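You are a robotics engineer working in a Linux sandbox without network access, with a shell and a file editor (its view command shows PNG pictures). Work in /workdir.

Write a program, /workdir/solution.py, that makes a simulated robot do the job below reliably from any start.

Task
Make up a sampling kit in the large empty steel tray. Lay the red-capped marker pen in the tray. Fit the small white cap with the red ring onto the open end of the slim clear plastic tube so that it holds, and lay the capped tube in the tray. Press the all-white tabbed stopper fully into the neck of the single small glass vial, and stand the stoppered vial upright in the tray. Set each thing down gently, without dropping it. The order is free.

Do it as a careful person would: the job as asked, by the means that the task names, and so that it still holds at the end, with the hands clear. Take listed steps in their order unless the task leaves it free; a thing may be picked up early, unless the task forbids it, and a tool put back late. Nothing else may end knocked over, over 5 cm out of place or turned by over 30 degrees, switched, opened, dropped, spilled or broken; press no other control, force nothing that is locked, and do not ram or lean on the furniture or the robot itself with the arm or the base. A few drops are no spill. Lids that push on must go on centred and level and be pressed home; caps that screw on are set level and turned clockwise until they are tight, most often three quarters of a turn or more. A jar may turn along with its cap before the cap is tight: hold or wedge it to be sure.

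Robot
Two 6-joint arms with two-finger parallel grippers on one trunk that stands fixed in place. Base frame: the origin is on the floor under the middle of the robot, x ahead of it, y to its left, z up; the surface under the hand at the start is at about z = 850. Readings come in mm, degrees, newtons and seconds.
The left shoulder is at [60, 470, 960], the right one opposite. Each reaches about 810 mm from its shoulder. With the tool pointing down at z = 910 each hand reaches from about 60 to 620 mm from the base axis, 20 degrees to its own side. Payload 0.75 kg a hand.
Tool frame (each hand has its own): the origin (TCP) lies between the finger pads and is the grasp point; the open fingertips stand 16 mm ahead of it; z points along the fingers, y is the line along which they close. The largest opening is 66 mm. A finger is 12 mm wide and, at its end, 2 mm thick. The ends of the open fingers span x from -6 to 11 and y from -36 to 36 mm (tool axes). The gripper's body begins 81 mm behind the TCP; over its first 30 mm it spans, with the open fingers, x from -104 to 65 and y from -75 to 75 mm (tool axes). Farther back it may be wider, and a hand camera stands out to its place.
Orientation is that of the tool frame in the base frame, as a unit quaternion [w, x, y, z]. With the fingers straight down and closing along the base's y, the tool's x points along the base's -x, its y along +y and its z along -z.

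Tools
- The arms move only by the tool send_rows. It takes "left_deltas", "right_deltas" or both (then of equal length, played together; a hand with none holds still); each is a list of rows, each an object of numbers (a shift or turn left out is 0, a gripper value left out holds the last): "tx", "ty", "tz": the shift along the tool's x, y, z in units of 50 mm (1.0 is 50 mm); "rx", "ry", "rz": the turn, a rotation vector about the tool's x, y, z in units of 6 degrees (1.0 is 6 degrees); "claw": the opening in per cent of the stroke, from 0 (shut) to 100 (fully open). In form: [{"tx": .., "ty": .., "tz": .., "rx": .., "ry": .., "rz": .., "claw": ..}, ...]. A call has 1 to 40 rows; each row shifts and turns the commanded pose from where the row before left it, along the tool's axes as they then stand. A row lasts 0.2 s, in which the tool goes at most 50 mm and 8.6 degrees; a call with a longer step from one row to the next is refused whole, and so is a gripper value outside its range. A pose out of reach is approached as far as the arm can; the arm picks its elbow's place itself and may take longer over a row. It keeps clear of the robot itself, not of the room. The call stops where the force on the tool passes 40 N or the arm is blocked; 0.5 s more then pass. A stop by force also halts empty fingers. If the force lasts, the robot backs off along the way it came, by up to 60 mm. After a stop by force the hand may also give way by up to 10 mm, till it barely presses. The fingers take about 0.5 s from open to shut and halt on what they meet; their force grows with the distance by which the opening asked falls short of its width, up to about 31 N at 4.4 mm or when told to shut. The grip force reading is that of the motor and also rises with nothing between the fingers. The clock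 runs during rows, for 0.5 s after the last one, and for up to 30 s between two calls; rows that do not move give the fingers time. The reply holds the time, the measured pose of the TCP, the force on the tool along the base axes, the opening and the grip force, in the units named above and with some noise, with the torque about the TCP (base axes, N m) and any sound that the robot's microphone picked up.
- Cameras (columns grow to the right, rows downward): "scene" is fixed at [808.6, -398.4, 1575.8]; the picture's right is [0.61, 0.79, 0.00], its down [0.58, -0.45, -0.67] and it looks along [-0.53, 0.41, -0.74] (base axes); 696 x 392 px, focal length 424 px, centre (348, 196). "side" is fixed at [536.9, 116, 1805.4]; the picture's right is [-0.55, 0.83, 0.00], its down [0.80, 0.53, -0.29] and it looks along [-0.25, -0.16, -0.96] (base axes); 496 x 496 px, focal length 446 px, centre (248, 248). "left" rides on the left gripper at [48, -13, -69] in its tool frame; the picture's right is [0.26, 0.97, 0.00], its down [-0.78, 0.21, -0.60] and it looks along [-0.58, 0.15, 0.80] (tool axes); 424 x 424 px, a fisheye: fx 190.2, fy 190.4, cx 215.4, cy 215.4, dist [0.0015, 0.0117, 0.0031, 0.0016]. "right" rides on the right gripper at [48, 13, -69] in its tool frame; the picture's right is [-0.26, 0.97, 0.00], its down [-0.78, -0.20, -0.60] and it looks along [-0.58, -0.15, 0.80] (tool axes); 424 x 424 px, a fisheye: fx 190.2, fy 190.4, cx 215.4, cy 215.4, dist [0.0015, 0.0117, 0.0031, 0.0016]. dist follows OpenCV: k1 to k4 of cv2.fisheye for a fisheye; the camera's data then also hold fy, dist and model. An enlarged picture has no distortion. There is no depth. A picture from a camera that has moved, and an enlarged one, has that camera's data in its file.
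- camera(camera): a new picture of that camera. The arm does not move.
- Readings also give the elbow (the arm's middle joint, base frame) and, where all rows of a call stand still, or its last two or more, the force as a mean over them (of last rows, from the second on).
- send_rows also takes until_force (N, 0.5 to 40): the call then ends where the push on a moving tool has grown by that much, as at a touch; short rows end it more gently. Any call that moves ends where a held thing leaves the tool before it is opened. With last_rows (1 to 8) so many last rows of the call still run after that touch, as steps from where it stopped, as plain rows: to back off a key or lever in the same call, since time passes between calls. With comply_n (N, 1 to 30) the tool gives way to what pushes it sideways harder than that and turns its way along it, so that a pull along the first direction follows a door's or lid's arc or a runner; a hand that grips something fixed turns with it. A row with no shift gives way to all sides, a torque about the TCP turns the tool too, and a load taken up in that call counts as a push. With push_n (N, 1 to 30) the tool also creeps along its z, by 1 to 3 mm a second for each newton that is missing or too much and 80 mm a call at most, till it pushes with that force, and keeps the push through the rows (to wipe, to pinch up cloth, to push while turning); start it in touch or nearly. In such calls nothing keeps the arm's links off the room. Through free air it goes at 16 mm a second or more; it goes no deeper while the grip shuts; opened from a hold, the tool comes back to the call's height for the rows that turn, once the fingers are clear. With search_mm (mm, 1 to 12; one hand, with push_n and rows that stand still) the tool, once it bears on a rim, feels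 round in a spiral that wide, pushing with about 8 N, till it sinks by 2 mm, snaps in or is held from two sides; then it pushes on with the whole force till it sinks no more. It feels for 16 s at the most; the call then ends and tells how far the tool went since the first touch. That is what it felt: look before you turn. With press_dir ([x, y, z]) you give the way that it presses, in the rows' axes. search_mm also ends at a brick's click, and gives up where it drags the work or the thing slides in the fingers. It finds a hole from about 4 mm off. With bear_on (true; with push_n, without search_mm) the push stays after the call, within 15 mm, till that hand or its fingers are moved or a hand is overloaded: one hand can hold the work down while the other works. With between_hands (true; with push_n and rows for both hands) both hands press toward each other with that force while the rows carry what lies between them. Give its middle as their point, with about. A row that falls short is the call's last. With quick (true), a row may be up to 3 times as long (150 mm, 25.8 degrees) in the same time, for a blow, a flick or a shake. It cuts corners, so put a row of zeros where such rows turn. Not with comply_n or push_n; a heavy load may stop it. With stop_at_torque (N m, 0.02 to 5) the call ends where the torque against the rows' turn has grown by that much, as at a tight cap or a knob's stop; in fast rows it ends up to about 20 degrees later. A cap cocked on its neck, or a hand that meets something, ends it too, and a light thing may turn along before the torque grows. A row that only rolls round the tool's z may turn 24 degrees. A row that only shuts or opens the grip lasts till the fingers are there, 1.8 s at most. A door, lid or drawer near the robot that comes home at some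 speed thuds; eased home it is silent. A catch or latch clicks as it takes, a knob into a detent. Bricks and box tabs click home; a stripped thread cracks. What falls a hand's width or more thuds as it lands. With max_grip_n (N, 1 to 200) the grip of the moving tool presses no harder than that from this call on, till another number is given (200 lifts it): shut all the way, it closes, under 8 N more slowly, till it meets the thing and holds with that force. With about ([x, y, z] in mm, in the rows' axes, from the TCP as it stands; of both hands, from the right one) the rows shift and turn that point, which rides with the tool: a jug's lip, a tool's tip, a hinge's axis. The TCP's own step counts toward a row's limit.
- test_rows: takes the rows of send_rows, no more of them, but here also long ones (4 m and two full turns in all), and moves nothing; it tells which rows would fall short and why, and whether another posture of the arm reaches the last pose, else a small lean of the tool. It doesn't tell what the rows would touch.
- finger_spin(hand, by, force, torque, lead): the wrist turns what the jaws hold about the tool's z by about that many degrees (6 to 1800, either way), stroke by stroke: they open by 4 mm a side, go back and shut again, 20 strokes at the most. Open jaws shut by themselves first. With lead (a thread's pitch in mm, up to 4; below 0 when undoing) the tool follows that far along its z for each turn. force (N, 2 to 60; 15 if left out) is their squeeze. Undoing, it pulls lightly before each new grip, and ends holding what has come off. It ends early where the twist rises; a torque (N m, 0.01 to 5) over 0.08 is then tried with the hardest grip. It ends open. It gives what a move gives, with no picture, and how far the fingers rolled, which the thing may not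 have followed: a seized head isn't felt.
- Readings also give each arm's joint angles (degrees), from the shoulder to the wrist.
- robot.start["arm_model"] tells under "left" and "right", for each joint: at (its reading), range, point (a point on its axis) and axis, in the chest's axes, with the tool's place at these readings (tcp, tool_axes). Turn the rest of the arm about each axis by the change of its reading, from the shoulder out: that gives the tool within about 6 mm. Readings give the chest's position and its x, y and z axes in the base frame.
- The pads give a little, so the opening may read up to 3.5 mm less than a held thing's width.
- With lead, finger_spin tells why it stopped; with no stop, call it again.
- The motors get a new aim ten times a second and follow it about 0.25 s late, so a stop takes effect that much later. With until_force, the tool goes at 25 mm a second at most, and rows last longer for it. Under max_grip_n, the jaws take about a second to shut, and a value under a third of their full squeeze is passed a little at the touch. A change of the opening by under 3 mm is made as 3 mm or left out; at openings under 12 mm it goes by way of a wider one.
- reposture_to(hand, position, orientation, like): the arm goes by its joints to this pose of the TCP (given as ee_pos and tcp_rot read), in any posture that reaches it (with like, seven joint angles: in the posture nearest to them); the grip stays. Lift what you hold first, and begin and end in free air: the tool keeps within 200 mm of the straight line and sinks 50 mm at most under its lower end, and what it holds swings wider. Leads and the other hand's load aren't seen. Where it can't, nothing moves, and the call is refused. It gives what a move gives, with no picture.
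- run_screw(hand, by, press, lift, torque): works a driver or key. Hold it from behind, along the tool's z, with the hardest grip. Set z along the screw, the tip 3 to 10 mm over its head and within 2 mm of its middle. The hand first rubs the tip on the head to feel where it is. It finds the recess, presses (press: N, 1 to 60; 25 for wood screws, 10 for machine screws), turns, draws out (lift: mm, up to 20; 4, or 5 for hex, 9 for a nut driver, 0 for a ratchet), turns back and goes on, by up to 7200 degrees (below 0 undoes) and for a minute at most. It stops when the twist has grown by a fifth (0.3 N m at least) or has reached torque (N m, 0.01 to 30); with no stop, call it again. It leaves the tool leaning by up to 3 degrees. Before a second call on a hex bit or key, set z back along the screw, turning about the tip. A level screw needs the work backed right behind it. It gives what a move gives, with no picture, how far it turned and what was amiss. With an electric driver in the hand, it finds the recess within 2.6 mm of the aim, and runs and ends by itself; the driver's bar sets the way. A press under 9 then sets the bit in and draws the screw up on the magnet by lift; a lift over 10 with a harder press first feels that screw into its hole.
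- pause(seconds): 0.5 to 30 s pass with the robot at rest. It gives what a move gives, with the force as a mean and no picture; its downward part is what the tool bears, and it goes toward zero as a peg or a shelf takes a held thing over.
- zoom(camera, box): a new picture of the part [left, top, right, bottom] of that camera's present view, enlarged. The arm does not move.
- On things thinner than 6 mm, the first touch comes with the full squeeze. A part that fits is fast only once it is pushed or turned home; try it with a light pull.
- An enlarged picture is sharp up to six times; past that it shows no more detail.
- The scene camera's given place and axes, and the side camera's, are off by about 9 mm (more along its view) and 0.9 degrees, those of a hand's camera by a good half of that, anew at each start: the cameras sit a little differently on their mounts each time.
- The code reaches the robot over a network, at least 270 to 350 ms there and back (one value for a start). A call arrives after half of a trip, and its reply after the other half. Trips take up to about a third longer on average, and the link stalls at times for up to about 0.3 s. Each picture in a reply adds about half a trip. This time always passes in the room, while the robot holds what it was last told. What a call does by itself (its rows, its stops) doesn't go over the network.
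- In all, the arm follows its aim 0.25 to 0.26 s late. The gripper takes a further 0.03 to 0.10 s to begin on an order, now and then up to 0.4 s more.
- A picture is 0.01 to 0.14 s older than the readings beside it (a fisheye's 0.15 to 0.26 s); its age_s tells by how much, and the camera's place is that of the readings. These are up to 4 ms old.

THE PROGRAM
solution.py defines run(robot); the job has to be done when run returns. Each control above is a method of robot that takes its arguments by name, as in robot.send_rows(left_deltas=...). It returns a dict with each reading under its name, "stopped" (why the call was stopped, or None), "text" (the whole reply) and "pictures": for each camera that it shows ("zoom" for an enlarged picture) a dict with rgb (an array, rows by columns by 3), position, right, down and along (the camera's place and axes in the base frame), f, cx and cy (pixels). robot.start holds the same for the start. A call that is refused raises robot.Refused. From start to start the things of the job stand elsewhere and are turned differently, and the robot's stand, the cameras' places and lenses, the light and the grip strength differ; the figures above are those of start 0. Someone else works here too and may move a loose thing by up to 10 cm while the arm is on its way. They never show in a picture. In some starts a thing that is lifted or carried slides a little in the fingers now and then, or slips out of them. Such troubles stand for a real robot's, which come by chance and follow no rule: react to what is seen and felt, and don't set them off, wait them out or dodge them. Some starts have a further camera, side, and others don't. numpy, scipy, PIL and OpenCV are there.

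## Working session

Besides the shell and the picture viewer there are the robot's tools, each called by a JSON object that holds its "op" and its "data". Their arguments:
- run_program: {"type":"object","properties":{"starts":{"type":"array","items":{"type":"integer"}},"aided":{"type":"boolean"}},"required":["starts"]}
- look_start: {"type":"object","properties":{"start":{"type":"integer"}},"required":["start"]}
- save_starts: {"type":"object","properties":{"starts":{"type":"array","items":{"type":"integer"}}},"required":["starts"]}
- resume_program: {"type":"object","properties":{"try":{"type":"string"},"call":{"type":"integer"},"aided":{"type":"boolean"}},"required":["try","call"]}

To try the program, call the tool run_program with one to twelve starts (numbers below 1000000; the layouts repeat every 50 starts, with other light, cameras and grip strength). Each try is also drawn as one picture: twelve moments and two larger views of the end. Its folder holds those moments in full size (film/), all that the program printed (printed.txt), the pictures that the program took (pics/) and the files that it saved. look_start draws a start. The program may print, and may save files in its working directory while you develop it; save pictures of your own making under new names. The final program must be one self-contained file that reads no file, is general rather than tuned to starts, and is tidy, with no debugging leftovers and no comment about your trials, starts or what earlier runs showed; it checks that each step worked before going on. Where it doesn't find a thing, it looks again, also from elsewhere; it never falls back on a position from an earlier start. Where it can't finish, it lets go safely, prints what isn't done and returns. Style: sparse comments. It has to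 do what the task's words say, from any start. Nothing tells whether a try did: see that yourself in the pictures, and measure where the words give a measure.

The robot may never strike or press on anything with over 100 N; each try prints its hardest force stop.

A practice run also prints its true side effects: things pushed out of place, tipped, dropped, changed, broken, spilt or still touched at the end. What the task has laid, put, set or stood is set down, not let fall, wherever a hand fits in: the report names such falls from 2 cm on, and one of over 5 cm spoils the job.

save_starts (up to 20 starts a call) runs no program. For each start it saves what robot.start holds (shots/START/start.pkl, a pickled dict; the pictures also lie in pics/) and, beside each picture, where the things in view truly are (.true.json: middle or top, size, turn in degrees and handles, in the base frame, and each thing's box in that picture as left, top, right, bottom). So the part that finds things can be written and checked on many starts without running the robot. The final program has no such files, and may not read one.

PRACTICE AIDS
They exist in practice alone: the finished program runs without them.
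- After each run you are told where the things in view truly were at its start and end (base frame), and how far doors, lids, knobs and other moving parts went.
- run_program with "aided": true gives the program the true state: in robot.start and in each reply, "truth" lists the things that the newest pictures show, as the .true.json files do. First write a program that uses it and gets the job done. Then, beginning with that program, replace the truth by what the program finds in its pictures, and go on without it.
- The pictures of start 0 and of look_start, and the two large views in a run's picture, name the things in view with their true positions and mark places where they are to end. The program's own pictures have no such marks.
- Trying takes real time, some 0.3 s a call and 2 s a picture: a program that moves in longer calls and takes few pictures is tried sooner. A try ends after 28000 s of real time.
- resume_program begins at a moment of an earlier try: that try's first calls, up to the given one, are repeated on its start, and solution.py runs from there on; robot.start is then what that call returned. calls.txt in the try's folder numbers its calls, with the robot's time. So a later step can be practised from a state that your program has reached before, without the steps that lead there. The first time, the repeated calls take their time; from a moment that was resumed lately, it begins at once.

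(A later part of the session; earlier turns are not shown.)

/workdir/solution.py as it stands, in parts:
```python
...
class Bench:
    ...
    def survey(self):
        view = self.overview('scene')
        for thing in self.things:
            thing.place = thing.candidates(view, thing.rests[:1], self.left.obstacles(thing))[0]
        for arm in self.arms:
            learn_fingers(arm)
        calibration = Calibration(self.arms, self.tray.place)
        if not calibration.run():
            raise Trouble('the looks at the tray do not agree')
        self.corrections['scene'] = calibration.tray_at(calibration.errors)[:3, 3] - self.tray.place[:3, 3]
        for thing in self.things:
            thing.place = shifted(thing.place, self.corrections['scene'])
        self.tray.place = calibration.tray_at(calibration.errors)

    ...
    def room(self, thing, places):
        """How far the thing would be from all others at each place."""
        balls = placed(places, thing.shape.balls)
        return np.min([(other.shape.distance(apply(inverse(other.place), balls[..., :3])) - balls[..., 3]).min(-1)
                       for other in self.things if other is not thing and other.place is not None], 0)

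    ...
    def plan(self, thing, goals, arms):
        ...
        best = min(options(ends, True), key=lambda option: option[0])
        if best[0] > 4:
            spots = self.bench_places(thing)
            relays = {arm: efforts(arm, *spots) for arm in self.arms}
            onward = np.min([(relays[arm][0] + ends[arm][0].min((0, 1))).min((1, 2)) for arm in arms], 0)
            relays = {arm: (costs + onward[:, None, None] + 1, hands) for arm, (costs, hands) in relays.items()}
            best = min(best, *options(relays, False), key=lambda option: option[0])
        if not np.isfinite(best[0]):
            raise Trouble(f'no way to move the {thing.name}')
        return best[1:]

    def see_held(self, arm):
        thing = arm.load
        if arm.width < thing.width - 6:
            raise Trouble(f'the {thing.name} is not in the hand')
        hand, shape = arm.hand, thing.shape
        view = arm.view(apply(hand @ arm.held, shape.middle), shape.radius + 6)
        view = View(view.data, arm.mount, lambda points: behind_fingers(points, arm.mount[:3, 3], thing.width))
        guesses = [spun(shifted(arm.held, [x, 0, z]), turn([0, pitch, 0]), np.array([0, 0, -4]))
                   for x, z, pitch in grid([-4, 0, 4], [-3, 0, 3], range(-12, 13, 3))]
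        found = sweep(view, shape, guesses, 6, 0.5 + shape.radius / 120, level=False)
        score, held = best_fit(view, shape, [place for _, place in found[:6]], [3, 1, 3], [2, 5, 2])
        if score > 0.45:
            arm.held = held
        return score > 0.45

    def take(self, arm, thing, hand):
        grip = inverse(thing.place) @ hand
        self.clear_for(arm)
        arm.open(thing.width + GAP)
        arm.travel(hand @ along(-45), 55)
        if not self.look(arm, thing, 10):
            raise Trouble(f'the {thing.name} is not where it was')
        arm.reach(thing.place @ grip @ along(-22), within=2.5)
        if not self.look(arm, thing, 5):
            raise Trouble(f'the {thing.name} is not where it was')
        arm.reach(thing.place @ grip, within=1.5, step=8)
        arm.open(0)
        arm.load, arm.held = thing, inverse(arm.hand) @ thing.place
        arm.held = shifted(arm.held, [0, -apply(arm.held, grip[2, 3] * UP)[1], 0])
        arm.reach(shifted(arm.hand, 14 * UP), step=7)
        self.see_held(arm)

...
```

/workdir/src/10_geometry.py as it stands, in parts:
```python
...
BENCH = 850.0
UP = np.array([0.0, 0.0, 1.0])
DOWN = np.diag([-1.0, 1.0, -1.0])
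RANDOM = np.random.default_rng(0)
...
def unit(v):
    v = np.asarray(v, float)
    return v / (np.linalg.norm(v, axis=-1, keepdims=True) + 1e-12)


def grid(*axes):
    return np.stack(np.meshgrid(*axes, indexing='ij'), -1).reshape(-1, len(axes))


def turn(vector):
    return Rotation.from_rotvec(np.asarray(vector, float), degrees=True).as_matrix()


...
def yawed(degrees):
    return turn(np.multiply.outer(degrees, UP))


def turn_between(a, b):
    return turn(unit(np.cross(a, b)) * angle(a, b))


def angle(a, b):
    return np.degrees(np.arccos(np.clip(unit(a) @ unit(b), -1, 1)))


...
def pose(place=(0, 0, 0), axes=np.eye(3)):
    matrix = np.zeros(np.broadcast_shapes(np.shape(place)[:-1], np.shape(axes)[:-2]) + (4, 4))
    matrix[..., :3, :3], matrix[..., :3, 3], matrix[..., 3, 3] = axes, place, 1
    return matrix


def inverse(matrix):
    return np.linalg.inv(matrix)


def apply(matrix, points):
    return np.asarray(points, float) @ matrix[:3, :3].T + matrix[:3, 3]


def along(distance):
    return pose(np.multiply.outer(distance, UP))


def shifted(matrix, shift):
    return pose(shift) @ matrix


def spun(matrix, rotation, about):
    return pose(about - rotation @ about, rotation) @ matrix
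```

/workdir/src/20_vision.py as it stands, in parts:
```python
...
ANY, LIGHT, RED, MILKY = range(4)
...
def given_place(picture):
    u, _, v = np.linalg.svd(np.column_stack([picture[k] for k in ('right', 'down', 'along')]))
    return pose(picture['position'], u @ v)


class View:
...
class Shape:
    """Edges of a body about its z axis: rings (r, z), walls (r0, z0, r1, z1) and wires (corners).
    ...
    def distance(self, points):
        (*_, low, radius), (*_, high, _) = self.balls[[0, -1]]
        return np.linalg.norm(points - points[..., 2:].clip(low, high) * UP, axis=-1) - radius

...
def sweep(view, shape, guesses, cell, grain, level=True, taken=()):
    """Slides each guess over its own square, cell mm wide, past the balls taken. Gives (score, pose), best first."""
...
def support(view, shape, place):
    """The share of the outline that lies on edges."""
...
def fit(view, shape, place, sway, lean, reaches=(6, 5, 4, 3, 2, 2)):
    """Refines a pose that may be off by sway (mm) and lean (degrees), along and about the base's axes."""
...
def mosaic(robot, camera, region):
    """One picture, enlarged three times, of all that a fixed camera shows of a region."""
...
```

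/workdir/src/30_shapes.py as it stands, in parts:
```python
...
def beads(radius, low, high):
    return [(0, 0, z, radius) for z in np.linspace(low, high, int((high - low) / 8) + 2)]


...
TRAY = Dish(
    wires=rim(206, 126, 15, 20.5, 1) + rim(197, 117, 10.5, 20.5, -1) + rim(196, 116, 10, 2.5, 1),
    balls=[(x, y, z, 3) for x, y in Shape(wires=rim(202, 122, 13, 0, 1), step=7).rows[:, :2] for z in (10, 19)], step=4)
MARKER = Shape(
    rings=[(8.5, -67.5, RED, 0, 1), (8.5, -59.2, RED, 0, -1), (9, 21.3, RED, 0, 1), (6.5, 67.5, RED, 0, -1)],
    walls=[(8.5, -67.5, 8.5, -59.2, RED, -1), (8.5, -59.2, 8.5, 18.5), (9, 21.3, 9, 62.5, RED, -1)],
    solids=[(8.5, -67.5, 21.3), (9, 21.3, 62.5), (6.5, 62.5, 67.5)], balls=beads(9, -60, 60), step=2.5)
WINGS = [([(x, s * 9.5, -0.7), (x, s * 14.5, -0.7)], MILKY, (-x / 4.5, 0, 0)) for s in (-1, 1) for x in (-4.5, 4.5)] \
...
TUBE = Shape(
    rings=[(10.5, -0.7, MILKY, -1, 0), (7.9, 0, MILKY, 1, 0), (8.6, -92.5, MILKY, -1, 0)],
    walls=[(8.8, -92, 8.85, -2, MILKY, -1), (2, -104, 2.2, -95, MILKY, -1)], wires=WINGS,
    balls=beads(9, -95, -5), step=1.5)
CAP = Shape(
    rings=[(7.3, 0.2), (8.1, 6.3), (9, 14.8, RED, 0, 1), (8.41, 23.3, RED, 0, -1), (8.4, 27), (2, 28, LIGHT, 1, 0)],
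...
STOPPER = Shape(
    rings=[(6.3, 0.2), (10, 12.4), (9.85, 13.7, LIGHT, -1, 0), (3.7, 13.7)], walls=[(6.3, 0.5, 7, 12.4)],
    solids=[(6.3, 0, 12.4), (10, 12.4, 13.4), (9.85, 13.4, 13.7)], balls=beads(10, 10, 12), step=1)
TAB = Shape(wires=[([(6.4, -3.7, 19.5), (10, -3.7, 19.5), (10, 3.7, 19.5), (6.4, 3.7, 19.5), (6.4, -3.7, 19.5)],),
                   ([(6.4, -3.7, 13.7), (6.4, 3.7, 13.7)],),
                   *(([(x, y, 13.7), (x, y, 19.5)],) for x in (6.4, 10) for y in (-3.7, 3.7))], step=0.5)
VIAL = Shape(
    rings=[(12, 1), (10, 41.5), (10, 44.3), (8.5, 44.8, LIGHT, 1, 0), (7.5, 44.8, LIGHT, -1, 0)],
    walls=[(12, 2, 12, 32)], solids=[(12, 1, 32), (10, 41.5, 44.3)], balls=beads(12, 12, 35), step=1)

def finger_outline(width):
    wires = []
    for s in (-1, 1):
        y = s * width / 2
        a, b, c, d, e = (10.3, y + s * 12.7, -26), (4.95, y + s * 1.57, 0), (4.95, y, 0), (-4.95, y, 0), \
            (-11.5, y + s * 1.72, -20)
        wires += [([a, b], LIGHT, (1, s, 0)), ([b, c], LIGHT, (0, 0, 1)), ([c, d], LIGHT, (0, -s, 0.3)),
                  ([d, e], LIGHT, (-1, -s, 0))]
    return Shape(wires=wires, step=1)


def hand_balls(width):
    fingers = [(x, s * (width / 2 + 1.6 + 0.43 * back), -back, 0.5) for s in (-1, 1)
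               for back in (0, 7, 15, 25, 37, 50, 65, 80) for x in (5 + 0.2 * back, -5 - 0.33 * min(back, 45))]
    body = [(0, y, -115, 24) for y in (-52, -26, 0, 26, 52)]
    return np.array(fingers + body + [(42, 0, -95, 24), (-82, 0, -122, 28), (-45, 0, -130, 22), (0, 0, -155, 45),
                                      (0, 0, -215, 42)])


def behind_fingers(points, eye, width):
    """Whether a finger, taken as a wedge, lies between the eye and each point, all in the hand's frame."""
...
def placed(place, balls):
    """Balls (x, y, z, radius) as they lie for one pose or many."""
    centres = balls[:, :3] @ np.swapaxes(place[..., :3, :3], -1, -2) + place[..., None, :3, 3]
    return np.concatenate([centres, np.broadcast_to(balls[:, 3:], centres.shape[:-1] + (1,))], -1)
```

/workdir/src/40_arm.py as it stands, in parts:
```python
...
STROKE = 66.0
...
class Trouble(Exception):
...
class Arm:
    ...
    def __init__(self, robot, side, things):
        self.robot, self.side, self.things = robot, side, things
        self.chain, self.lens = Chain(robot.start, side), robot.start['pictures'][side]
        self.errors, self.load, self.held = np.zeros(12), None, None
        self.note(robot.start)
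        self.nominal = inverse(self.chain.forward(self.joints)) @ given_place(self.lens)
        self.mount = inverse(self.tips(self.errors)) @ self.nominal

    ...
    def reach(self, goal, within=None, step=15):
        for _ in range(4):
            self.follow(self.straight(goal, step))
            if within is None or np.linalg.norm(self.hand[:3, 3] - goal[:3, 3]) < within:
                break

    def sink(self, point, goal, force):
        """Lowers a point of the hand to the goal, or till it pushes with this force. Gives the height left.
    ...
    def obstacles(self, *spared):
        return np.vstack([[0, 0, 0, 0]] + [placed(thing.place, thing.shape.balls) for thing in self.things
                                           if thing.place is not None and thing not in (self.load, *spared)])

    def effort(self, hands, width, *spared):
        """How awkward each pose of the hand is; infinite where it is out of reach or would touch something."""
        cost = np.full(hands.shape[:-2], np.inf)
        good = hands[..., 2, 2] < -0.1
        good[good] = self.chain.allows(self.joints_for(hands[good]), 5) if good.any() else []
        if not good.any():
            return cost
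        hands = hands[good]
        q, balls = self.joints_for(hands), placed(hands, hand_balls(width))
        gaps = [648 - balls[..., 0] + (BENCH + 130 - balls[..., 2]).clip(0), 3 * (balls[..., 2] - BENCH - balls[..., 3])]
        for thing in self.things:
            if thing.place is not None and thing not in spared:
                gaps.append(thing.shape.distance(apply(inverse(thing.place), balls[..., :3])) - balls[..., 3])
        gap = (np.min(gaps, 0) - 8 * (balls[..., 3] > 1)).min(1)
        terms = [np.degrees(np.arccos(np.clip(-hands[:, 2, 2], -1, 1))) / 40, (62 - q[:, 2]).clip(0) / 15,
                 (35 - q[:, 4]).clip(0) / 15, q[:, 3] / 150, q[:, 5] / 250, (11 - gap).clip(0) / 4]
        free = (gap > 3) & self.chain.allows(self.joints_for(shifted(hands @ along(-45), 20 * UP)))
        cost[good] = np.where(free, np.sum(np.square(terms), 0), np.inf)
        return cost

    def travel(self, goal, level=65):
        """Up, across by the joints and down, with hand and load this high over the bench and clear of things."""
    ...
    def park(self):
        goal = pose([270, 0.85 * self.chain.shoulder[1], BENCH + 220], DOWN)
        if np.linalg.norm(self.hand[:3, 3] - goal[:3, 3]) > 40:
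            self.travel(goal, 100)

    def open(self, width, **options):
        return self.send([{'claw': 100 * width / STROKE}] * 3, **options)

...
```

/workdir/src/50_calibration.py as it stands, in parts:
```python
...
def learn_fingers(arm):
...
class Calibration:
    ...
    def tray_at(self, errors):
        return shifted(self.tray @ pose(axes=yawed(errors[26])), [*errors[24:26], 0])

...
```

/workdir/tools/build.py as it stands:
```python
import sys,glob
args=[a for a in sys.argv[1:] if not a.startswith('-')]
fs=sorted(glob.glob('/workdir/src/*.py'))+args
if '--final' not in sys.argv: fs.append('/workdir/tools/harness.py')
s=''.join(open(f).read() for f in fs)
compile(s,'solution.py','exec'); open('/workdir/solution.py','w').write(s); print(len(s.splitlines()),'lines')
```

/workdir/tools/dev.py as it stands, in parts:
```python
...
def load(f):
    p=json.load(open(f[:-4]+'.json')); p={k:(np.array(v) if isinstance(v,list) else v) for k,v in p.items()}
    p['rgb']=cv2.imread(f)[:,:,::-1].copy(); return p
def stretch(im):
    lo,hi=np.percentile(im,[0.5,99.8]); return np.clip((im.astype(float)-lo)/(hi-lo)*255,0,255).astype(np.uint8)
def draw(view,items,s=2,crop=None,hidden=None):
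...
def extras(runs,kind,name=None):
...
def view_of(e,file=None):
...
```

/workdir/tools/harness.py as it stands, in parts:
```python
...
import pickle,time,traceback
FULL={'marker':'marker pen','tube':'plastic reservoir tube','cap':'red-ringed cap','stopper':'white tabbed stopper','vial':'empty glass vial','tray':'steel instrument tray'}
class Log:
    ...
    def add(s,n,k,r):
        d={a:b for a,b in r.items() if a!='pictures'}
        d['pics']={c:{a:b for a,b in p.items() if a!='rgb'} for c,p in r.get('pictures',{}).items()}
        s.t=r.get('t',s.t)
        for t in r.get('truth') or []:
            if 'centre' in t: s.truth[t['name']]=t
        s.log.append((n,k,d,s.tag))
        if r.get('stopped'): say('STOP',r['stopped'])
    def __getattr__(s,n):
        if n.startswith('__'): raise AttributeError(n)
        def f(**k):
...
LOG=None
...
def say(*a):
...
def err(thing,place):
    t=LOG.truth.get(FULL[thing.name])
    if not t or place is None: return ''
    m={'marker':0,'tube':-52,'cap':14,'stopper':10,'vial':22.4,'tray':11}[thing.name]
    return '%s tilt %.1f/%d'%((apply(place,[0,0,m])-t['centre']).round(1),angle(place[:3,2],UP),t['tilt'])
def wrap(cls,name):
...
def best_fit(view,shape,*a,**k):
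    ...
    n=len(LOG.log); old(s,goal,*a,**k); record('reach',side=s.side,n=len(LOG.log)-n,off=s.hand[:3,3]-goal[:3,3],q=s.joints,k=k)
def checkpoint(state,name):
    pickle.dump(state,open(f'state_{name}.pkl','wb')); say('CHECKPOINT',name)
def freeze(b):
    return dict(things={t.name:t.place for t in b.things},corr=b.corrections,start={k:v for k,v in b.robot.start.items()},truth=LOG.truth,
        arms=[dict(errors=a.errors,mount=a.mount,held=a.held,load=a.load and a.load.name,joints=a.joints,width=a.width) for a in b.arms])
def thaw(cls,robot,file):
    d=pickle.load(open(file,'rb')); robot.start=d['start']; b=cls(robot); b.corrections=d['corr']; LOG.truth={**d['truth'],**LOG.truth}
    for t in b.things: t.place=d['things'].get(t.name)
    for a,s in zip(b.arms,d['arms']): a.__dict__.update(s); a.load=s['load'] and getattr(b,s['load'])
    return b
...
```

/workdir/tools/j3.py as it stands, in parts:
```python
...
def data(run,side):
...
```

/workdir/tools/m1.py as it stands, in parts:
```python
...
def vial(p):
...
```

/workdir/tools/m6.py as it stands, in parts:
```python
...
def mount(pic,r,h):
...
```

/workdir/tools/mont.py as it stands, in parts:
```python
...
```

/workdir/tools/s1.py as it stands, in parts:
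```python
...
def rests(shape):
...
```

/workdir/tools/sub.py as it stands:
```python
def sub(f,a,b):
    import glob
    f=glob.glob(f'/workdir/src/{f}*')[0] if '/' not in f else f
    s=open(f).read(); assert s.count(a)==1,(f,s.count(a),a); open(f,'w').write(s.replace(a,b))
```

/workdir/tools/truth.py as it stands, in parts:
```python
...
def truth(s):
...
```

View /workdir/v/a.png

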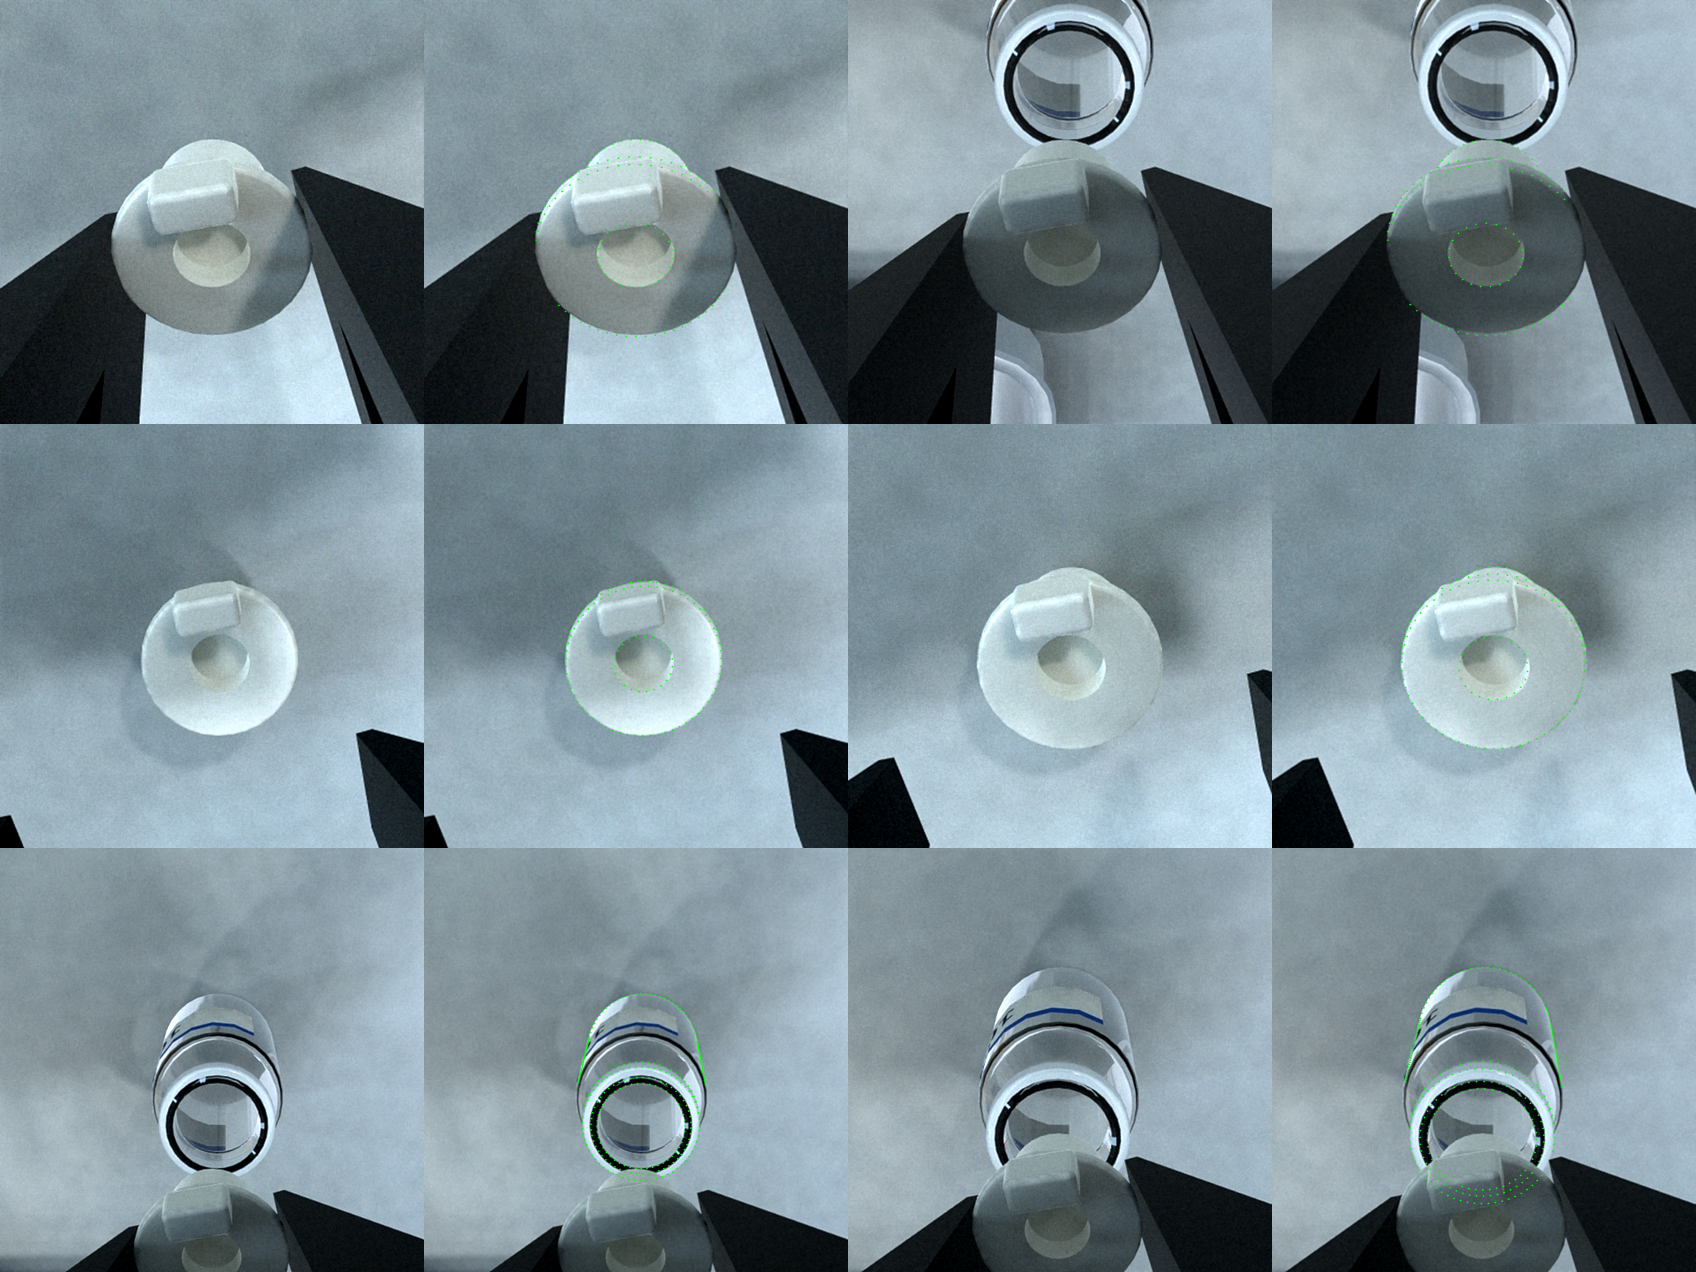

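```bash
cd /workdir && cp -r src /tmp/src_bak1 && python3 - <<'EOF'
import sys; sys.path.insert(0,'tools')
from sub import sub
sub('30','''CAP = Shape(''','''MOUTH = Shape(rings=[(10.5, 0), (7.9, 0)], wires=[wire[:1] for wire in WINGS], balls=beads(9, -9, -5), step=1)
CAPPED = Shape(
    rings=[(10.5, -0.7), (9, 0, RED, 0, 1), (8.41, 8.5, RED, 0, -1), (8.4, 12.2), (8.6, -92.5)],
    walls=[(8.8, -92, 8.85, -2), (9, 0, 9, 8, RED, -1), (8.4, 8.5, 8.4, 12.2), (2, -104, 2.2, -95)],
    solids=[(9, 0, 8), (8.4, 8, 12.2)], balls=beads(9, -95, 5), step=1.5)
CAP = Shape(''')
sub('30','''rings=[(6.3, 0.2), (10, 12.4), (9.85, 13.7, LIGHT, -1, 0), (3.7, 13.7)], walls=[(6.3, 0.5, 7, 12.4)],
    solids''','''rings=[(6.3, 0.2), (10, 12.4), (9.85, 13.7, LIGHT, -1, 0), (3.7, 13.7)], walls=[(6.3, 0.5, 7, 12.4)],
    solids''')
sub('30','''

def finger_outline''','''STOPPERED = Shape(
    rings=[(12, 1), (10, 41.5), (9.85, 46.3), (3.7, 46.3)], walls=[(12, 2, 12, 32)],
    solids=[(12, 1, 32), (10, 41.5, 46), (9.85, 46, 46.3)], balls=beads(12, 12, 40), step=1)


def finger_outline''')
sub('40','''        self.errors, self.load, self.held = np.zeros(12), None, None
''','''        self.errors, self.load, self.held, self.beside = np.zeros(12), None, None, np.zeros((1, 4))
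''')
sub('40','''        return np.vstack([[0, 0, 0, 0]] + [placed(thing.place, thing.shape.balls) for thing in self.things
                                           if thing.place is not None and thing not in (self.load, *spared)])
''','''        return np.vstack([self.beside] + [placed(thing.place, thing.shape.balls) for thing in self.things
                                          if thing.place is not None and thing not in spared])
''')
sub('40','''        for thing in self.things:
            if thing.place is not None and thing not in spared:
                gaps''','''        gaps += [np.linalg.norm(balls[..., :3] - ball[:3], axis=-1) - balls[..., 3] - ball[3] for ball in self.beside]
        for thing in self.things:
            if thing.place is not None and thing not in spared:
                gaps''')
EOF
cat > src/60_things.py <<'EOF'


# Where the things are, and how they can be held.

SPINS = pose(axes=yawed(np.arange(0, 360, 12)))
REGION = grid([170, 680], [-400, 400], [BENCH])


def grips(heights, pitches, depth):
    """Hand poses in a thing's frame: the fingertips pass a point of its axis by depth, at a pitch to that axis."""
    height, pitch = grid(heights, [*pitches, *(-p for p in pitches if p)]).T
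    return pose(np.outer(height, UP), turn(np.outer(pitch, [0, 1, 0])) @ DOWN) @ along(depth)


def resting(height, pitch=0, middle=0):
    return pose([0, 0, BENCH + height], turn([0, pitch, 0])) @ along(-middle)


class Thing:
    """Its place is None while it is held or lost. A thing that takes a part has a second shape, with the part on."""

    def __init__(self, name, shapes, rests=(), width=None, holds=None, spins=SPINS):
        self.name, self.shapes, self.rests, self.width, self.grips, self.spins = name, shapes, rests, width, holds, spins
        self.place, self.joined = None, False

    @property
    def shape(self):
        return self.shapes[self.joined]

    @property
    def middle(self):
        return apply(self.place, self.shape.middle)

    def settle(self, place):
        """Takes this place, tilted as in the nearest of the thing's rests."""
        axis = place[:3, 2]
        rise = min((rest[2, 2] for rest in self.rests), key=lambda rise: abs(rise - axis[2]), default=axis[2])
        level = unit([*axis[:2], 0]) * np.sqrt(max(1 - rise ** 2, 0)) + rise * UP
        self.place = spun(place, turn_between(axis, level), apply(place, self.shape.middle))

    def candidates(self, view, rests, taken, count=3):
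        """The likeliest places of the thing in a wide view."""
        large = self.shape.radius > 40
        cell = min(100 if large else 60, (view.eye[2] - BENCH) / 6)
        spots = grid(np.arange(160 + cell / 2, 680, cell), np.arange(-400 + cell / 2, 400, cell), [0])
        turned = [pose(axes=yawed(yaw)) @ rest for rest in rests
                  for yaw in range(0, 360, 5 if large else 360 if abs(rest[2, 2]) > 0.99 else 20)]
        found = []
        for _, place in sweep(view, self.shape, shifted(np.array(turned), spots[:, None]).reshape(-1, 4, 4), cell,
                              2.2 if large else 1, taken=taken)[:200]:
            middle = apply(place, self.shape.middle)
            if len(found) < count and all(np.linalg.norm(middle - apply(p, self.shape.middle)) > 20 for p in found):
                found.append(place)
        return [fit(view, self.shape, place, [5, 5, 0.01], [0.01, 0.01, 4], (4, 3, 2)) for place in found]

    def locate(self, view, doubt):
        """Support and pose of the best match within doubt mm of the thing's place."""
        steps = 12 * np.arange(-round(doubt / 12), round(doubt / 12) + 1)
        yaws = [0] if self.place[2, 2] > 0.99 and self.shape.radius < 40 else np.arange(-doubt, doubt + 1, 3) / 2
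        guesses = np.array([spun(self.place, yawed(yaw), self.middle) for yaw in yaws])
        guesses = shifted(guesses, grid(steps, steps, [-3, 0, 3])[:, None]).reshape(-1, 4, 4)
        found = sweep(view, self.shape, guesses, 12, 0.5 + self.shape.radius / 120)
        return best_fit(view, self.shape, [place for _, place in found[:6]], [5, 5, 2], [0.5, 0.5, 4])


def things_of_the_job():
    across, above = (45, 60, 75, 90, 105, 120, 135), (0, 12, 24, 36, 48)
    return [Thing('tray', [TRAY], [resting(0)]),
            Thing('marker', [MARKER], [resting(9, 90)], 18, grips((-42, -20, 0, 40), across, 4.5)),
            Thing('cap', [CAP], [resting(0), resting(8.5, 87, 14)], 18, grips([19.5], above, 3)),
            Thing('vial', [VIAL, STOPPERED], [resting(0), resting(12, 90, 22)], 24, grips([25], (0, 15, 30, 40, 50), 6)),
            Thing('stopper', [STOPPER], [resting(0), resting(8, 73, 6)], 20, grips([13], above, 3),
                  SPINS[abs(SPINS[:, 0, 0]) > 0.8]),
            Thing('tube', [TUBE, CAPPED], [resting(9.6, 89, -52)], 17.7, grips((-70, -46, -22), across, 4.5))]
EOF
cat > src/70_handling.py <<'EOF'


# Finding, taking and setting down.

GAP = 13


class Bench:
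    def __init__(self, robot):
        self.robot, self.things, self.corrections = robot, things_of_the_job(), {}
        self.tray, self.marker, self.cap, self.vial, self.stopper, self.tube = self.things
        self.arms = self.left, self.right = [Arm(robot, side, self.things) for side in ('left', 'right')]

    @property
    def loose(self):
        parts = [self.cap] * self.tube.joined + [self.stopper] * self.vial.joined
        return [thing for thing in self.things[1:] if thing not in parts]

    def overview(self, camera):
        for arm in self.arms:
            arm.park()
        picture = mosaic(self.robot, camera, REGION)
        return View(picture, shifted(given_place(picture), self.corrections.get(camera, np.zeros(3))))

    def calibrate(self):
        for arm in self.arms:
            learn_fingers(arm)
        self.tray.place = self.tray.candidates(self.overview('scene'), self.tray.rests, ())[0]
        calibration = Calibration(self.arms, self.tray.place)
        if not calibration.run():
            raise Trouble('the looks at the tray do not agree')
        self.corrections['scene'] = calibration.tray_at(calibration.errors)[:3, 3] - self.tray.place[:3, 3]

    def survey(self):
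        """Finds every thing and has a close look at it."""
        view = self.overview('scene')
        self.tray.place = self.tray.candidates(view, self.tray.rests, ())[0]
        for thing in self.loose:
            if thing.place is None:
                thing.place = thing.candidates(view, thing.rests[:1], self.left.obstacles())[0]
        for thing in sorted(self.loose, key=lambda thing: thing.middle[1]):
            if not self.inspect(thing):
                thing.place = None
        while lost := [thing for thing in self.loose if thing.place is None]:
            self.search(lost[0])

    def wide_views(self):
        for camera in ('scene', 'side'):
            if camera in self.robot.start['pictures']:
                yield self.overview(camera)
        for x, y in grid([280, 430], [-230, -70, 70, 230]):
            arm = self.arms[int(y < 0)]
            hands = pose([x, y, BENCH + 130]) @ SPINS[:, None] @ grips([0], (15, 30), 0)
            costs = arm.effort(hands, STROKE)
            self.clear_for(arm)
            arm.travel(hands.reshape(-1, 4, 4)[costs.argmin()])
            yield arm.view()

    def search(self, thing):
        tried = []
        for view in self.wide_views():
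            for places in zip(*(thing.candidates(view, [rest], self.left.obstacles()) for rest in thing.rests)):
                for thing.place in places:
                    if self.inspect(thing):
                        return
                    thing.place = None
        raise Trouble(f'the {thing.name} is not to be seen')

    def look(self, arm, thing, doubt):
        """The view in which the thing was found again, if it was."""
        view = arm.view(thing.middle, thing.shape.radius + doubt)
        score, place = thing.locate(view, doubt)
        if score > 0.45:
            thing.settle(place)
            return view

    def confirm(self, arm, thing, doubt):
        if not self.look(arm, thing, doubt):
            raise Trouble(f'the {thing.name} is not where it was')

    def clear_for(self, arm):
        for other in self.arms:
            if other is not arm:
                other.park()

    def inspect(self, thing):
        hands = thing.place @ SPINS[:, None] @ thing.grips[abs(thing.grips[:, 2, 3] - thing.shape.middle[2]) < 15]
        costs = np.array([arm.effort(hands @ along(-30), STROKE, thing) for arm in self.arms])
        side, spin, grip = np.unravel_index(costs.argmin(), costs.shape)
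        if not np.isfinite(costs.min()):
            return False
        arm = self.arms[side]
        self.clear_for(arm)
        arm.travel(hands[spin, grip] @ along(-50 - thing.shape.radius / 2))
        if not self.look(arm, thing, 24):
            return False
        if thing is self.stopper:
            view = self.look(arm, thing, 4)
            if view:
                thing.place = max(thing.place @ pose(axes=yawed(np.arange(0, 360, 3))),
                                  key=lambda place: support(view, TAB, place))
        return True

    def room(self, thing, places):
        """How far the thing would be from all others at each place."""
        balls = placed(places, thing.shape.balls)
        return np.min([(other.shape.distance(apply(inverse(other.place), balls[..., :3])) - balls[..., 3]).min(-1)
                       for other in self.things if other is not thing and other.place is not None], 0)

    def places(self, thing, rest, frame, low, high):
        """Free resting places at random in a box of a frame, with their cost."""
        spots = RANDOM.uniform(low, high, (4000, 2))
        places = frame @ pose(np.pad(spots, ((0, 0), (0, 1))), yawed(RANDOM.uniform(0, 360, 4000))) @ rest
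        room = self.room(thing, places)
        return places[room > 5], ((16 - room[room > 5]).clip(0) / 6) ** 2

    def over_tray(self, thing, places, margin):
        centres = apply(inverse(self.tray.place), placed(places, thing.shape.balls)[..., :3])
        return np.all(abs(centres[..., :2]) < np.add([98, 58], margin), (-1, -2))

    def tray_places(self, thing):
        frame = shifted(self.tray.place, [0, 0, 1 - BENCH])
        places, costs = (v[:150] for v in self.places(thing, thing.rests[0], frame, [-85, -45], [85, 45]))
        if thing.shape.radius > 40:
            middles = apply(inverse(self.tray.place), (places @ [*thing.shape.middle, 1])[:, :3])
            costs += ((places[:, :3, 2] @ frame[:3, 1]) / 0.4) ** 2 + ((18 - abs(middles[:, 1])).clip(0) / 14) ** 2
        return places, costs

    def bench_places(self, thing, rest):
        places, costs = self.places(thing, rest, np.eye(4), [260, -140], [420, 140])
        outside = ~self.over_tray(thing, places, 5)
        return places[outside][:80], costs[outside][:80]

    def plan(self, thing, goals, arms, strain=None):
        """The cost, the arm, the hand's poses at the thing and at the next stop, and whether this stop is a goal."""
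        holder = next((arm for arm in self.arms if arm.load is thing), None)
        holds = thing.grips if holder is None else np.concatenate([thing.grips, [inverse(holder.held)]])
        off_middle = ((holds[:, 2, 3] - thing.shape.middle[2]) / 70) ** 2

        def efforts(arm, places, costs, spins=SPINS, strains=off_middle):
            hands = places[:, None, None] @ spins[:, None] @ holds
            return arm.effort(hands, thing.width + GAP, thing) + costs[:, None, None] + strains, hands

        def options(stops, direct):
            for arm, (costs, hands) in stops.items():
                if holder is None:
                    taking, starts = efforts(arm, thing.place[None], np.zeros(1), thing.spins)
                    spin, grip = np.unravel_index((taking[0] + costs.min((0, 1))).argmin(), taking[0].shape)
                    cost, start = taking[0, spin, grip], starts[0, spin, grip]
                else:
                    cost, start, grip = 0 if arm is holder else np.inf, None, -1
                stop = np.unravel_index(costs[..., grip].argmin(), costs.shape[:2])
                yield cost + costs[(*stop, grip)], arm, start, hands[(*stop, grip)], direct

        ends = {arm: efforts(arm, *goals, strains=strain(holds) if strain else off_middle) for arm in arms}
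        best = min(options(ends, True), key=lambda option: option[0])
        if best[0] > 4:
            spots = self.bench_places(thing, thing.rests[0])
            relays = {arm: efforts(arm, *spots) for arm in self.arms if arm.load in (None, thing)}
            onward = np.min([(relays[arm][0] + ends[arm][0].min((0, 1))).min((1, 2)) for arm in arms], 0)
            relays = {arm: (costs + onward[:, None, None] + 1, hands) for arm, (costs, hands) in relays.items()}
            best = min(best, *options(relays, False), key=lambda option: option[0])
        return best

    def see_held(self, arm):
        thing = arm.load
        if arm.width < thing.width - 6:
            raise Trouble(f'the {thing.name} is not in the hand')
        hand, shape = arm.hand, thing.shape
        view = arm.view(apply(hand @ arm.held, shape.middle), shape.radius + 6)
        view = View(view.data, arm.mount, lambda points: behind_fingers(points, arm.mount[:3, 3], thing.width))
        guesses = [spun(shifted(arm.held, [x, 0, z]), turn([0, pitch, 0]), np.array([0, 0, -4]))
                   for x, z, pitch in grid([-4, 0, 4], [-3, 0, 3], range(-12, 13, 3))]
        found = sweep(view, shape, guesses, 6, 0.5 + shape.radius / 120, level=False)
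        score, held = best_fit(view, shape, [place for _, place in found[:6]], [3, 1, 3], [2, 5, 2])
        if score > 0.35:
            arm.held = held
        return score > 0.35

    def take(self, arm, thing, hand):
        grip = inverse(thing.place) @ hand
        self.clear_for(arm)
        arm.open(thing.width + GAP)
        arm.travel(hand @ along(-45), 55)
        self.confirm(arm, thing, 10)
        arm.reach(thing.place @ grip @ along(-22), within=2.5)
        self.confirm(arm, thing, 5)
        arm.reach(thing.place @ grip, within=1.5, step=8)
        arm.open(0)
        held = inverse(arm.hand) @ thing.place
        arm.load, arm.held, thing.place = thing, shifted(held, [0, -apply(held, grip[2, 3] * UP)[1], 0]), None
        arm.reach(shifted(arm.hand, 14 * UP), step=7)
        self.see_held(arm)

    def release(self, arm):
        arm.open(arm.load.width + GAP)
        arm.load = None
        arm.reach(arm.hand @ along(-45), step=10)

    def lower(self, arm, place):
        """Brings the load, which hangs over this place, down till it touches."""
        middle = arm.load.shape.middle
        self.see_held(arm)
        arm.reach(shifted(place @ inverse(arm.held), 7 * UP), within=2.5)
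        if arm.sink(apply(arm.held, middle), apply(place, middle) - 12 * UP, 5) < 1:
            raise Trouble(f'the {arm.load.name} found no support')

    def put(self, arm, hand):
        thing, place = arm.load, hand @ arm.held
        self.clear_for(arm)
        arm.travel(shifted(hand, 30 * UP), 30)
        self.lower(arm, place)
        thing.settle(arm.hand @ arm.held)
        self.release(arm)
        self.confirm(arm, thing, 12)

    def fetch(self, thing, goals, arms, strain=None, wait=False):
        """Gets the thing into a hand that can bring it to a goal, or with wait only to where one can take it."""
        for _ in range(8):
            cost, arm, start, stop, direct = self.plan(thing, goals, arms, strain)
            if not np.isfinite(cost):
                break
            if direct and (start is None or wait):
                return arm, stop
            if start is None:
                self.put(arm, stop)
            else:
                self.take(arm, thing, start)
        raise Trouble(f'no way to move the {thing.name}')
EOF
cat > src/80_job.py <<'EOF'


# The job.

CAP_SEAT, LIP, STOPPER_SEAT = -14.8, 45.0, 32.6


def near_mouth(holds):
    """Favours a level hand on the standing tube, close under its mouth."""
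    return ((holds[:, 2, 3] + 23) / 8) ** 2 + ((holds[:, 2, 2] + 0.26) / 0.13) ** 2 - 3


class Job(Bench):
    def stow(self, thing):
        self.put(*self.fetch(thing, self.tray_places(thing), self.arms))

    def enter(self, arm, hand, host, mouth, depth):
        """Brings the part in the hand this deep into the host's mouth."""
        def over(height):
            axes = (hand @ arm.held)[:3, :3]
            return pose(apply(host.place, mouth * UP) + height * UP,
                        turn_between(axes[:, 2], host.place[:3, 2]) @ axes) @ inverse(arm.held)

        arm.travel(over(25), 30)
        for _ in range(5):
            for height, doubt in ((22, 10), (7, 4)):
                arm.reach(over(height), within=2.5, step=5)
                self.see_held(arm)
                self.confirm(arm, host, doubt)
            if arm.sink(arm.held[:3, 3], apply(host.place, (mouth - depth) * UP), 6) < depth - 4:
                return
            arm.reach(shifted(arm.hand, 10 * UP), step=4)
        raise Trouble(f'the {arm.load.name} does not go in')

    def stands(self, fitter):
        """Places where the tube can stand on its tip, the cheaper the better the fitting hand gets at them."""
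        places, costs = self.bench_places(self.tube, resting(0, 0, -104))
        hands = places[:, None, None] @ SPINS[:, None] @ along(CAP_SEAT) @ self.cap.grips
        return places, costs + fitter.effort(hands, 31, self.cap, self.tube).min((1, 2))

    def stand_tube(self):
        cap, tube = self.cap, self.tube
        roles = []
        for holder, fitter in (self.arms, self.arms[::-1]):
            places, costs = self.stands(fitter)
            seats = places @ along(CAP_SEAT), costs
            cost = self.plan(tube, (places, costs), [holder], near_mouth)[0] + self.plan(cap, seats, [fitter])[0]
            roles.append((cost, holder, fitter, seats))
        _, holder, fitter, seats = min(roles, key=lambda role: role[0])
        self.fetch(cap, seats, [fitter], wait=True)
        _, hold = self.fetch(tube, self.stands(fitter), [holder], near_mouth)
        stand = hold @ holder.held
        fitter.beside = placed(hold, hand_balls(tube.width))
        seats = pose(stand[:3, 3] + CAP_SEAT * UP)[None], np.zeros(1)
        _, hand = self.fetch(cap, seats, [fitter])
        self.clear_for(holder)
        holder.travel(shifted(hold, 30 * UP), 30)
        self.lower(holder, spun(stand, turn_between(stand[:3, 2], UP), stand[:3, 3]))
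        return holder, fitter, hand
EOF
python3 - <<'EOF'
s=open('/workdir/tools/harness.py').read()
s=s.replace("""    m={'marker':0""","""    m={'mouth':-52,'marker':0""").replace("FULL={'marker'","FULL={'mouth':'plastic reservoir tube','marker'")
s=s.replace("""    return dict(things={t.name:t.place for t in b.things},""","""    return dict(things={t.name:t.place for t in b.things},joined={t.name:t.joined for t in b.things},""")
s=s.replace("joints=a.joints,width=a.width)","joints=a.joints,width=a.width,beside=a.beside)")
s=s.replace("t.place=d['things'].get(t.name)","t.place=d['things'].get(t.name); t.joined=d.get('joined',{}).get(t.name,False)")
s=s.replace("def checkpoint(","""@wrap(Bench,'plan')
def _(old,s,thing,*a,**k):
    r=old(s,thing,*a,**k); d=lambda h: h is not None and '%s tilt %.0f'%(h[:3,3].round(),angle(h[:3,2],-UP))
    say('plan',thing.name,'%.1f'%r[0],r[1].side,d(r[2]),'->',d(r[3]),r[4]); return r
@wrap(Arm,'sink')
def _(old,s,point,goal,force):
    n=len(LOG.extra); r=old(s,point,goal,force); E=[e for e in LOG.extra[n:] if e['kind']=='sink']
    say('sink',s.side[0],force,'left %.1f'%r,'n',len(E),'miss',E[-1]['miss'][:2],'max %.1f'%max(np.linalg.norm(e['miss'][:2]) for e in E[len(E)//2:]),'push %.1f'%E[-1]['push'],E[-1]['force'].round(1)); return r
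def checkpoint(""")
s=s.replace("        if r.get('stopped'): say('STOP',r['stopped'])","        if r.get('stopped'): say('STOP',r['stopped'])\n        for a in r:\n            if any(w in a for w in ('sound','hear','micro')): say('SOUND',a,r[a])")
open('/workdir/tools/harness.py','w').write(s)
EOF
cat > exp/e13.py <<'EOF'


def show(n,last=99):
    for e in [e for e in LOG.extra[n:] if e['kind']=='sink'][-last:]:
        say('   ',e['miss'],'%.1f %.1f'%(e['push'],e['lead']),e['force'].round(1))
def tru(b,tag='',cam='right'):
    b.robot.camera(camera=cam); say(tag,[(n,LOG.truth[FULL[n]]['centre'],LOG.truth[FULL[n]]['tilt'],LOG.truth[FULL[n]]['foot_top_z']) for n in ('cap','tube')])
def run(robot):
    b=thaw(Job,robot,'/workdir/runs/012_start1/state_a.pkl')
    for t in b.things: t.place=None
    b.survey(); checkpoint(freeze(b),'s')
    holder,fitter,hand=b.stand_tube(); tru(b,'stood','scene')
    checkpoint(dict(freeze(b),hand=hand,holder=holder.side),'t')
    mouth=Thing('mouth',[MOUTH]); mouth.place=holder.hand@holder.held
    n=len(LOG.extra); b.enter(fitter,hand,mouth,0,6); show(n); tru(b,'in',fitter.side)
    checkpoint(dict(freeze(b),hand=hand,holder=holder.side,mouth=mouth.place),'u')
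    n=len(LOG.extra); fitter.sink(fitter.held[:3,3],apply(mouth.place,-25*UP),25); show(n); tru(b,'pressed',fitter.side)
    b.release(fitter); tru(b,'released',fitter.side)
    holder.view(apply(holder.hand@holder.held,[0,0,0]),30)
EOF
python3 tools/build.py exp/e13.py
```

```text
1239 lines
```

{"op": "resume_program", "data": {"try": "012_start1", "call": 60, "aided": true}}

```text
start 1: the program crashed; ended at 298 s after 24 calls; force stops 0; side effects: none; picture: runs/021_start1/film.png
truly, at the start (base frame, mm): marker pen middle [455.0, 56.0, 859.0], turned 164.0 degrees; steel instrument tray top [512.0, -124.0, 851.0], turned 54.0 degrees; plastic reservoir tube middle [298.0, 72.0, 859.0], turned -91.0 degrees; white tabbed stopper middle [267.0, -150.0, 860.0], turned 154.0 degrees; vial neck top [361.0, -216.0, 882.0], turned 41.0 degrees; empty glass vial middle [361.0, -216.0, 872.0], turned 41.0 degrees; red-ringed cap middle [250.0, -50.0, 864.0], turned -90.0 degrees; steel instrument tray middle [512.0, -124.0, 861.0], turned 54.0 degrees
truly, at the end (base frame, mm): marker pen middle [455.0, 56.0, 859.0], turned 164.0 degrees; steel instrument tray top [512.0, -124.0, 851.0], turned 54.0 degrees; plastic reservoir tube middle [298.0, 72.0, 859.0], turned -91.0 degrees; white tabbed stopper middle [267.0, -150.0, 860.0], turned 154.0 degrees; vial neck top [361.0, -216.0, 882.0], turned 41.0 degrees; empty glass vial middle [361.0, -216.0, 872.0], turned 41.0 degrees; red-ringed cap middle [250.0, -50.0, 864.0], turned -90.0 degrees; steel instrument tray middle [512.0, -124.0, 861.0], turned 54.0 degrees
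truly, parts that move: lab balance side door slides from 0 (shut) to 108 (open) mm: 0 at the start, 0 to 0 on the way, 0 at the end
Traceback (most recent call last):
  File "solution.py", line 1237, in run
    try: _run(robot)
         ~~~~^^^^^^^
  File "solution.py", line 1147, in run
    holder,fitter,hand=b.stand_tube(); tru(b,'stood','scene')
                       ~~~~~~~~~~~~^^
  File "solution.py", line 1127, in stand_tube
    _, hold = self.fetch(tube, self.stands(fitter), [holder], near_mouth)
              ~~~~~~~~~~^^^^^^^^^^^^^^^^^^^^^^^^^^^^^^^^^^^^^^^^^^^^^^^^^
  File "solution.py", line 1075, in fetch
    self.take(arm, thing, start)
    ~~~~~~~~~^^^^^^^^^^^^^^^^^^^
  File "solution.py", line 1032, in take
    self.confirm(arm, thing, 10)
    ~~~~~~~~~~~~^^^^^^^^^^^^^^^^
  File "solution.py", line 926, in confirm
    raise Trouble(f'the {thing.name} is not where it was')
<run_path>.Trouble: the tube is not where it was
```

```bash
cd /workdir && cut -c1-170 runs/021_start1/diag.txt | head -120
```

```text
#8 t251 look r vial (24,) 0.87 moved [ 3.8 -2.1 -2.2] err [ 0.2 -2.6 -1.8] tilt 0.5/0
#10 t254 look r stopper (24,) 0.74 moved [ 3.8 -2.4 -1.3] err [-0.1 -1.8 -1.3] tilt 0.0/0
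#11 t254 look r stopper (4,) 0.70 moved [ 0.   0.2 -0.2] err [-0.  -1.6 -1.5] tilt 0.1/0
#13 t259 look r cap (24,) 0.70 moved [ 1.6 -3.6  1.1] err [-0.5 -2.1  1.1] tilt 0.2/0
#17 t272 look l marker (24,) 0.72 moved [-0.5 -3.1 -2.9] err [ 2.2 -5.2 -2.9] tilt 90.0/0
#19 t277 look l tube (24,) 0.56 moved [ 1.6 -3.6  0.1] err [ 1.8 -2.3  0.7] tilt 88.9/89
#19 t277 CHECKPOINT s
#19 t277 plan tube 1.4 left [271.  70. 856.] tilt 14 -> [299. -76. 931.] tilt 75 True
#19 t277 plan cap 0.0 right [249. -52. 868.] tilt 0 -> [ 358. -132.  956.] tilt 0 True
#19 t277 plan tube 2.6 left [294.  70. 855.] tilt 1 -> [294.  14. 855.] tilt 1 False
#19 t277 plan cap 0.2 left [250. -53. 868.] tilt 12 -> [301.  65. 956.] tilt 12 True
#19 t277 plan cap 0.0 right [249. -52. 868.] tilt 0 -> [ 358. -132.  956.] tilt 0 True
#19 t277 plan tube 1.5 left [271.  70. 856.] tilt 14 -> [311. -75. 931.] tilt 75 True
#24 t297 look l tube (10,) 0.42 moved [-0.2 -1.4 -3.7] err [ 1.5 -3.8 -3. ] tilt 89.0/89
#24 t297 Traceback (most recent call last):
  File "solution.py", line 1237, in run
    try: _run(robot)
         ~~~~^^^^^^^
  File "solution.py", line 1147, in run
    holder,fitter,hand=b.stand_tube(); tru(b,'stood','scene')
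                       ~~~~~~~~~~~~^^
  File "solution.py", line 1127, in stand_tube
    _, hold = self.fetch(tube, self.stands(fitter), [holder], near_mouth)
              ~~~~~~~~~~^^^^^^^^^^^^^^^^^^^^^^^^^^^^^^^^^^^^^^^^^^^^^^^^^
  File "solution.py", line 1075, in fetch
    self.take(arm, thing, start)
    ~~~~~~~~~^^^^^^^^^^^^^^^^^^^
  File "solution.py", line 1032, in take
    self.confirm(arm, thing, 10)
    ~~~~~~~~~~~~^^^^^^^^^^^^^^^^
  File "solution.py", line 926, in confirm
    raise Trouble(f'the {thing.name} is not where it was')
<run_path>.Trouble: the tube is not where it was

#24 t297 end; cpu 28
```

```bash
cd /workdir/tools && cat > v1.py <<'EOF'
from dev import *
# v1.py kind name out runs... : raw + outline pairs
kind,name=sys.argv[1:3]; S=int(os.environ.get('S',636)); ims=[]
E=list(extras(sys.argv[3:],kind,name)); sl=os.environ.get('SL')
if sl: E=eval('E[%s]'%sl)
for e in E:
    v=view_of(e); im=draw(v,[(globals()[e['shape']],e['place'])] if e['place'] is not None else [],s=S/424)
    cv2.putText(im,'%s #%d %.2f'%(e['run'][-11:],e['call'],e['score']),(5,18),0,.55,(0,255,255),1)
    ims+= ([] if os.environ.get('NORAW') else [cv2.resize(stretch(v.data['rgb'][:,:,::-1]),(S,S),interpolation=cv2.INTER_CUBIC)])+[im]
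n=int(os.environ.get('N',2)); ims+=[0*ims[0]]*(-len(ims)%n)
cv2.imwrite('../v/a.png',np.vstack([np.hstack(ims[i:i+n]) for i in range(0,len(ims),n)]))
EOF
S=750 python3 v1.py look tube ../runs/021_start1
```

```text
(no output)
```

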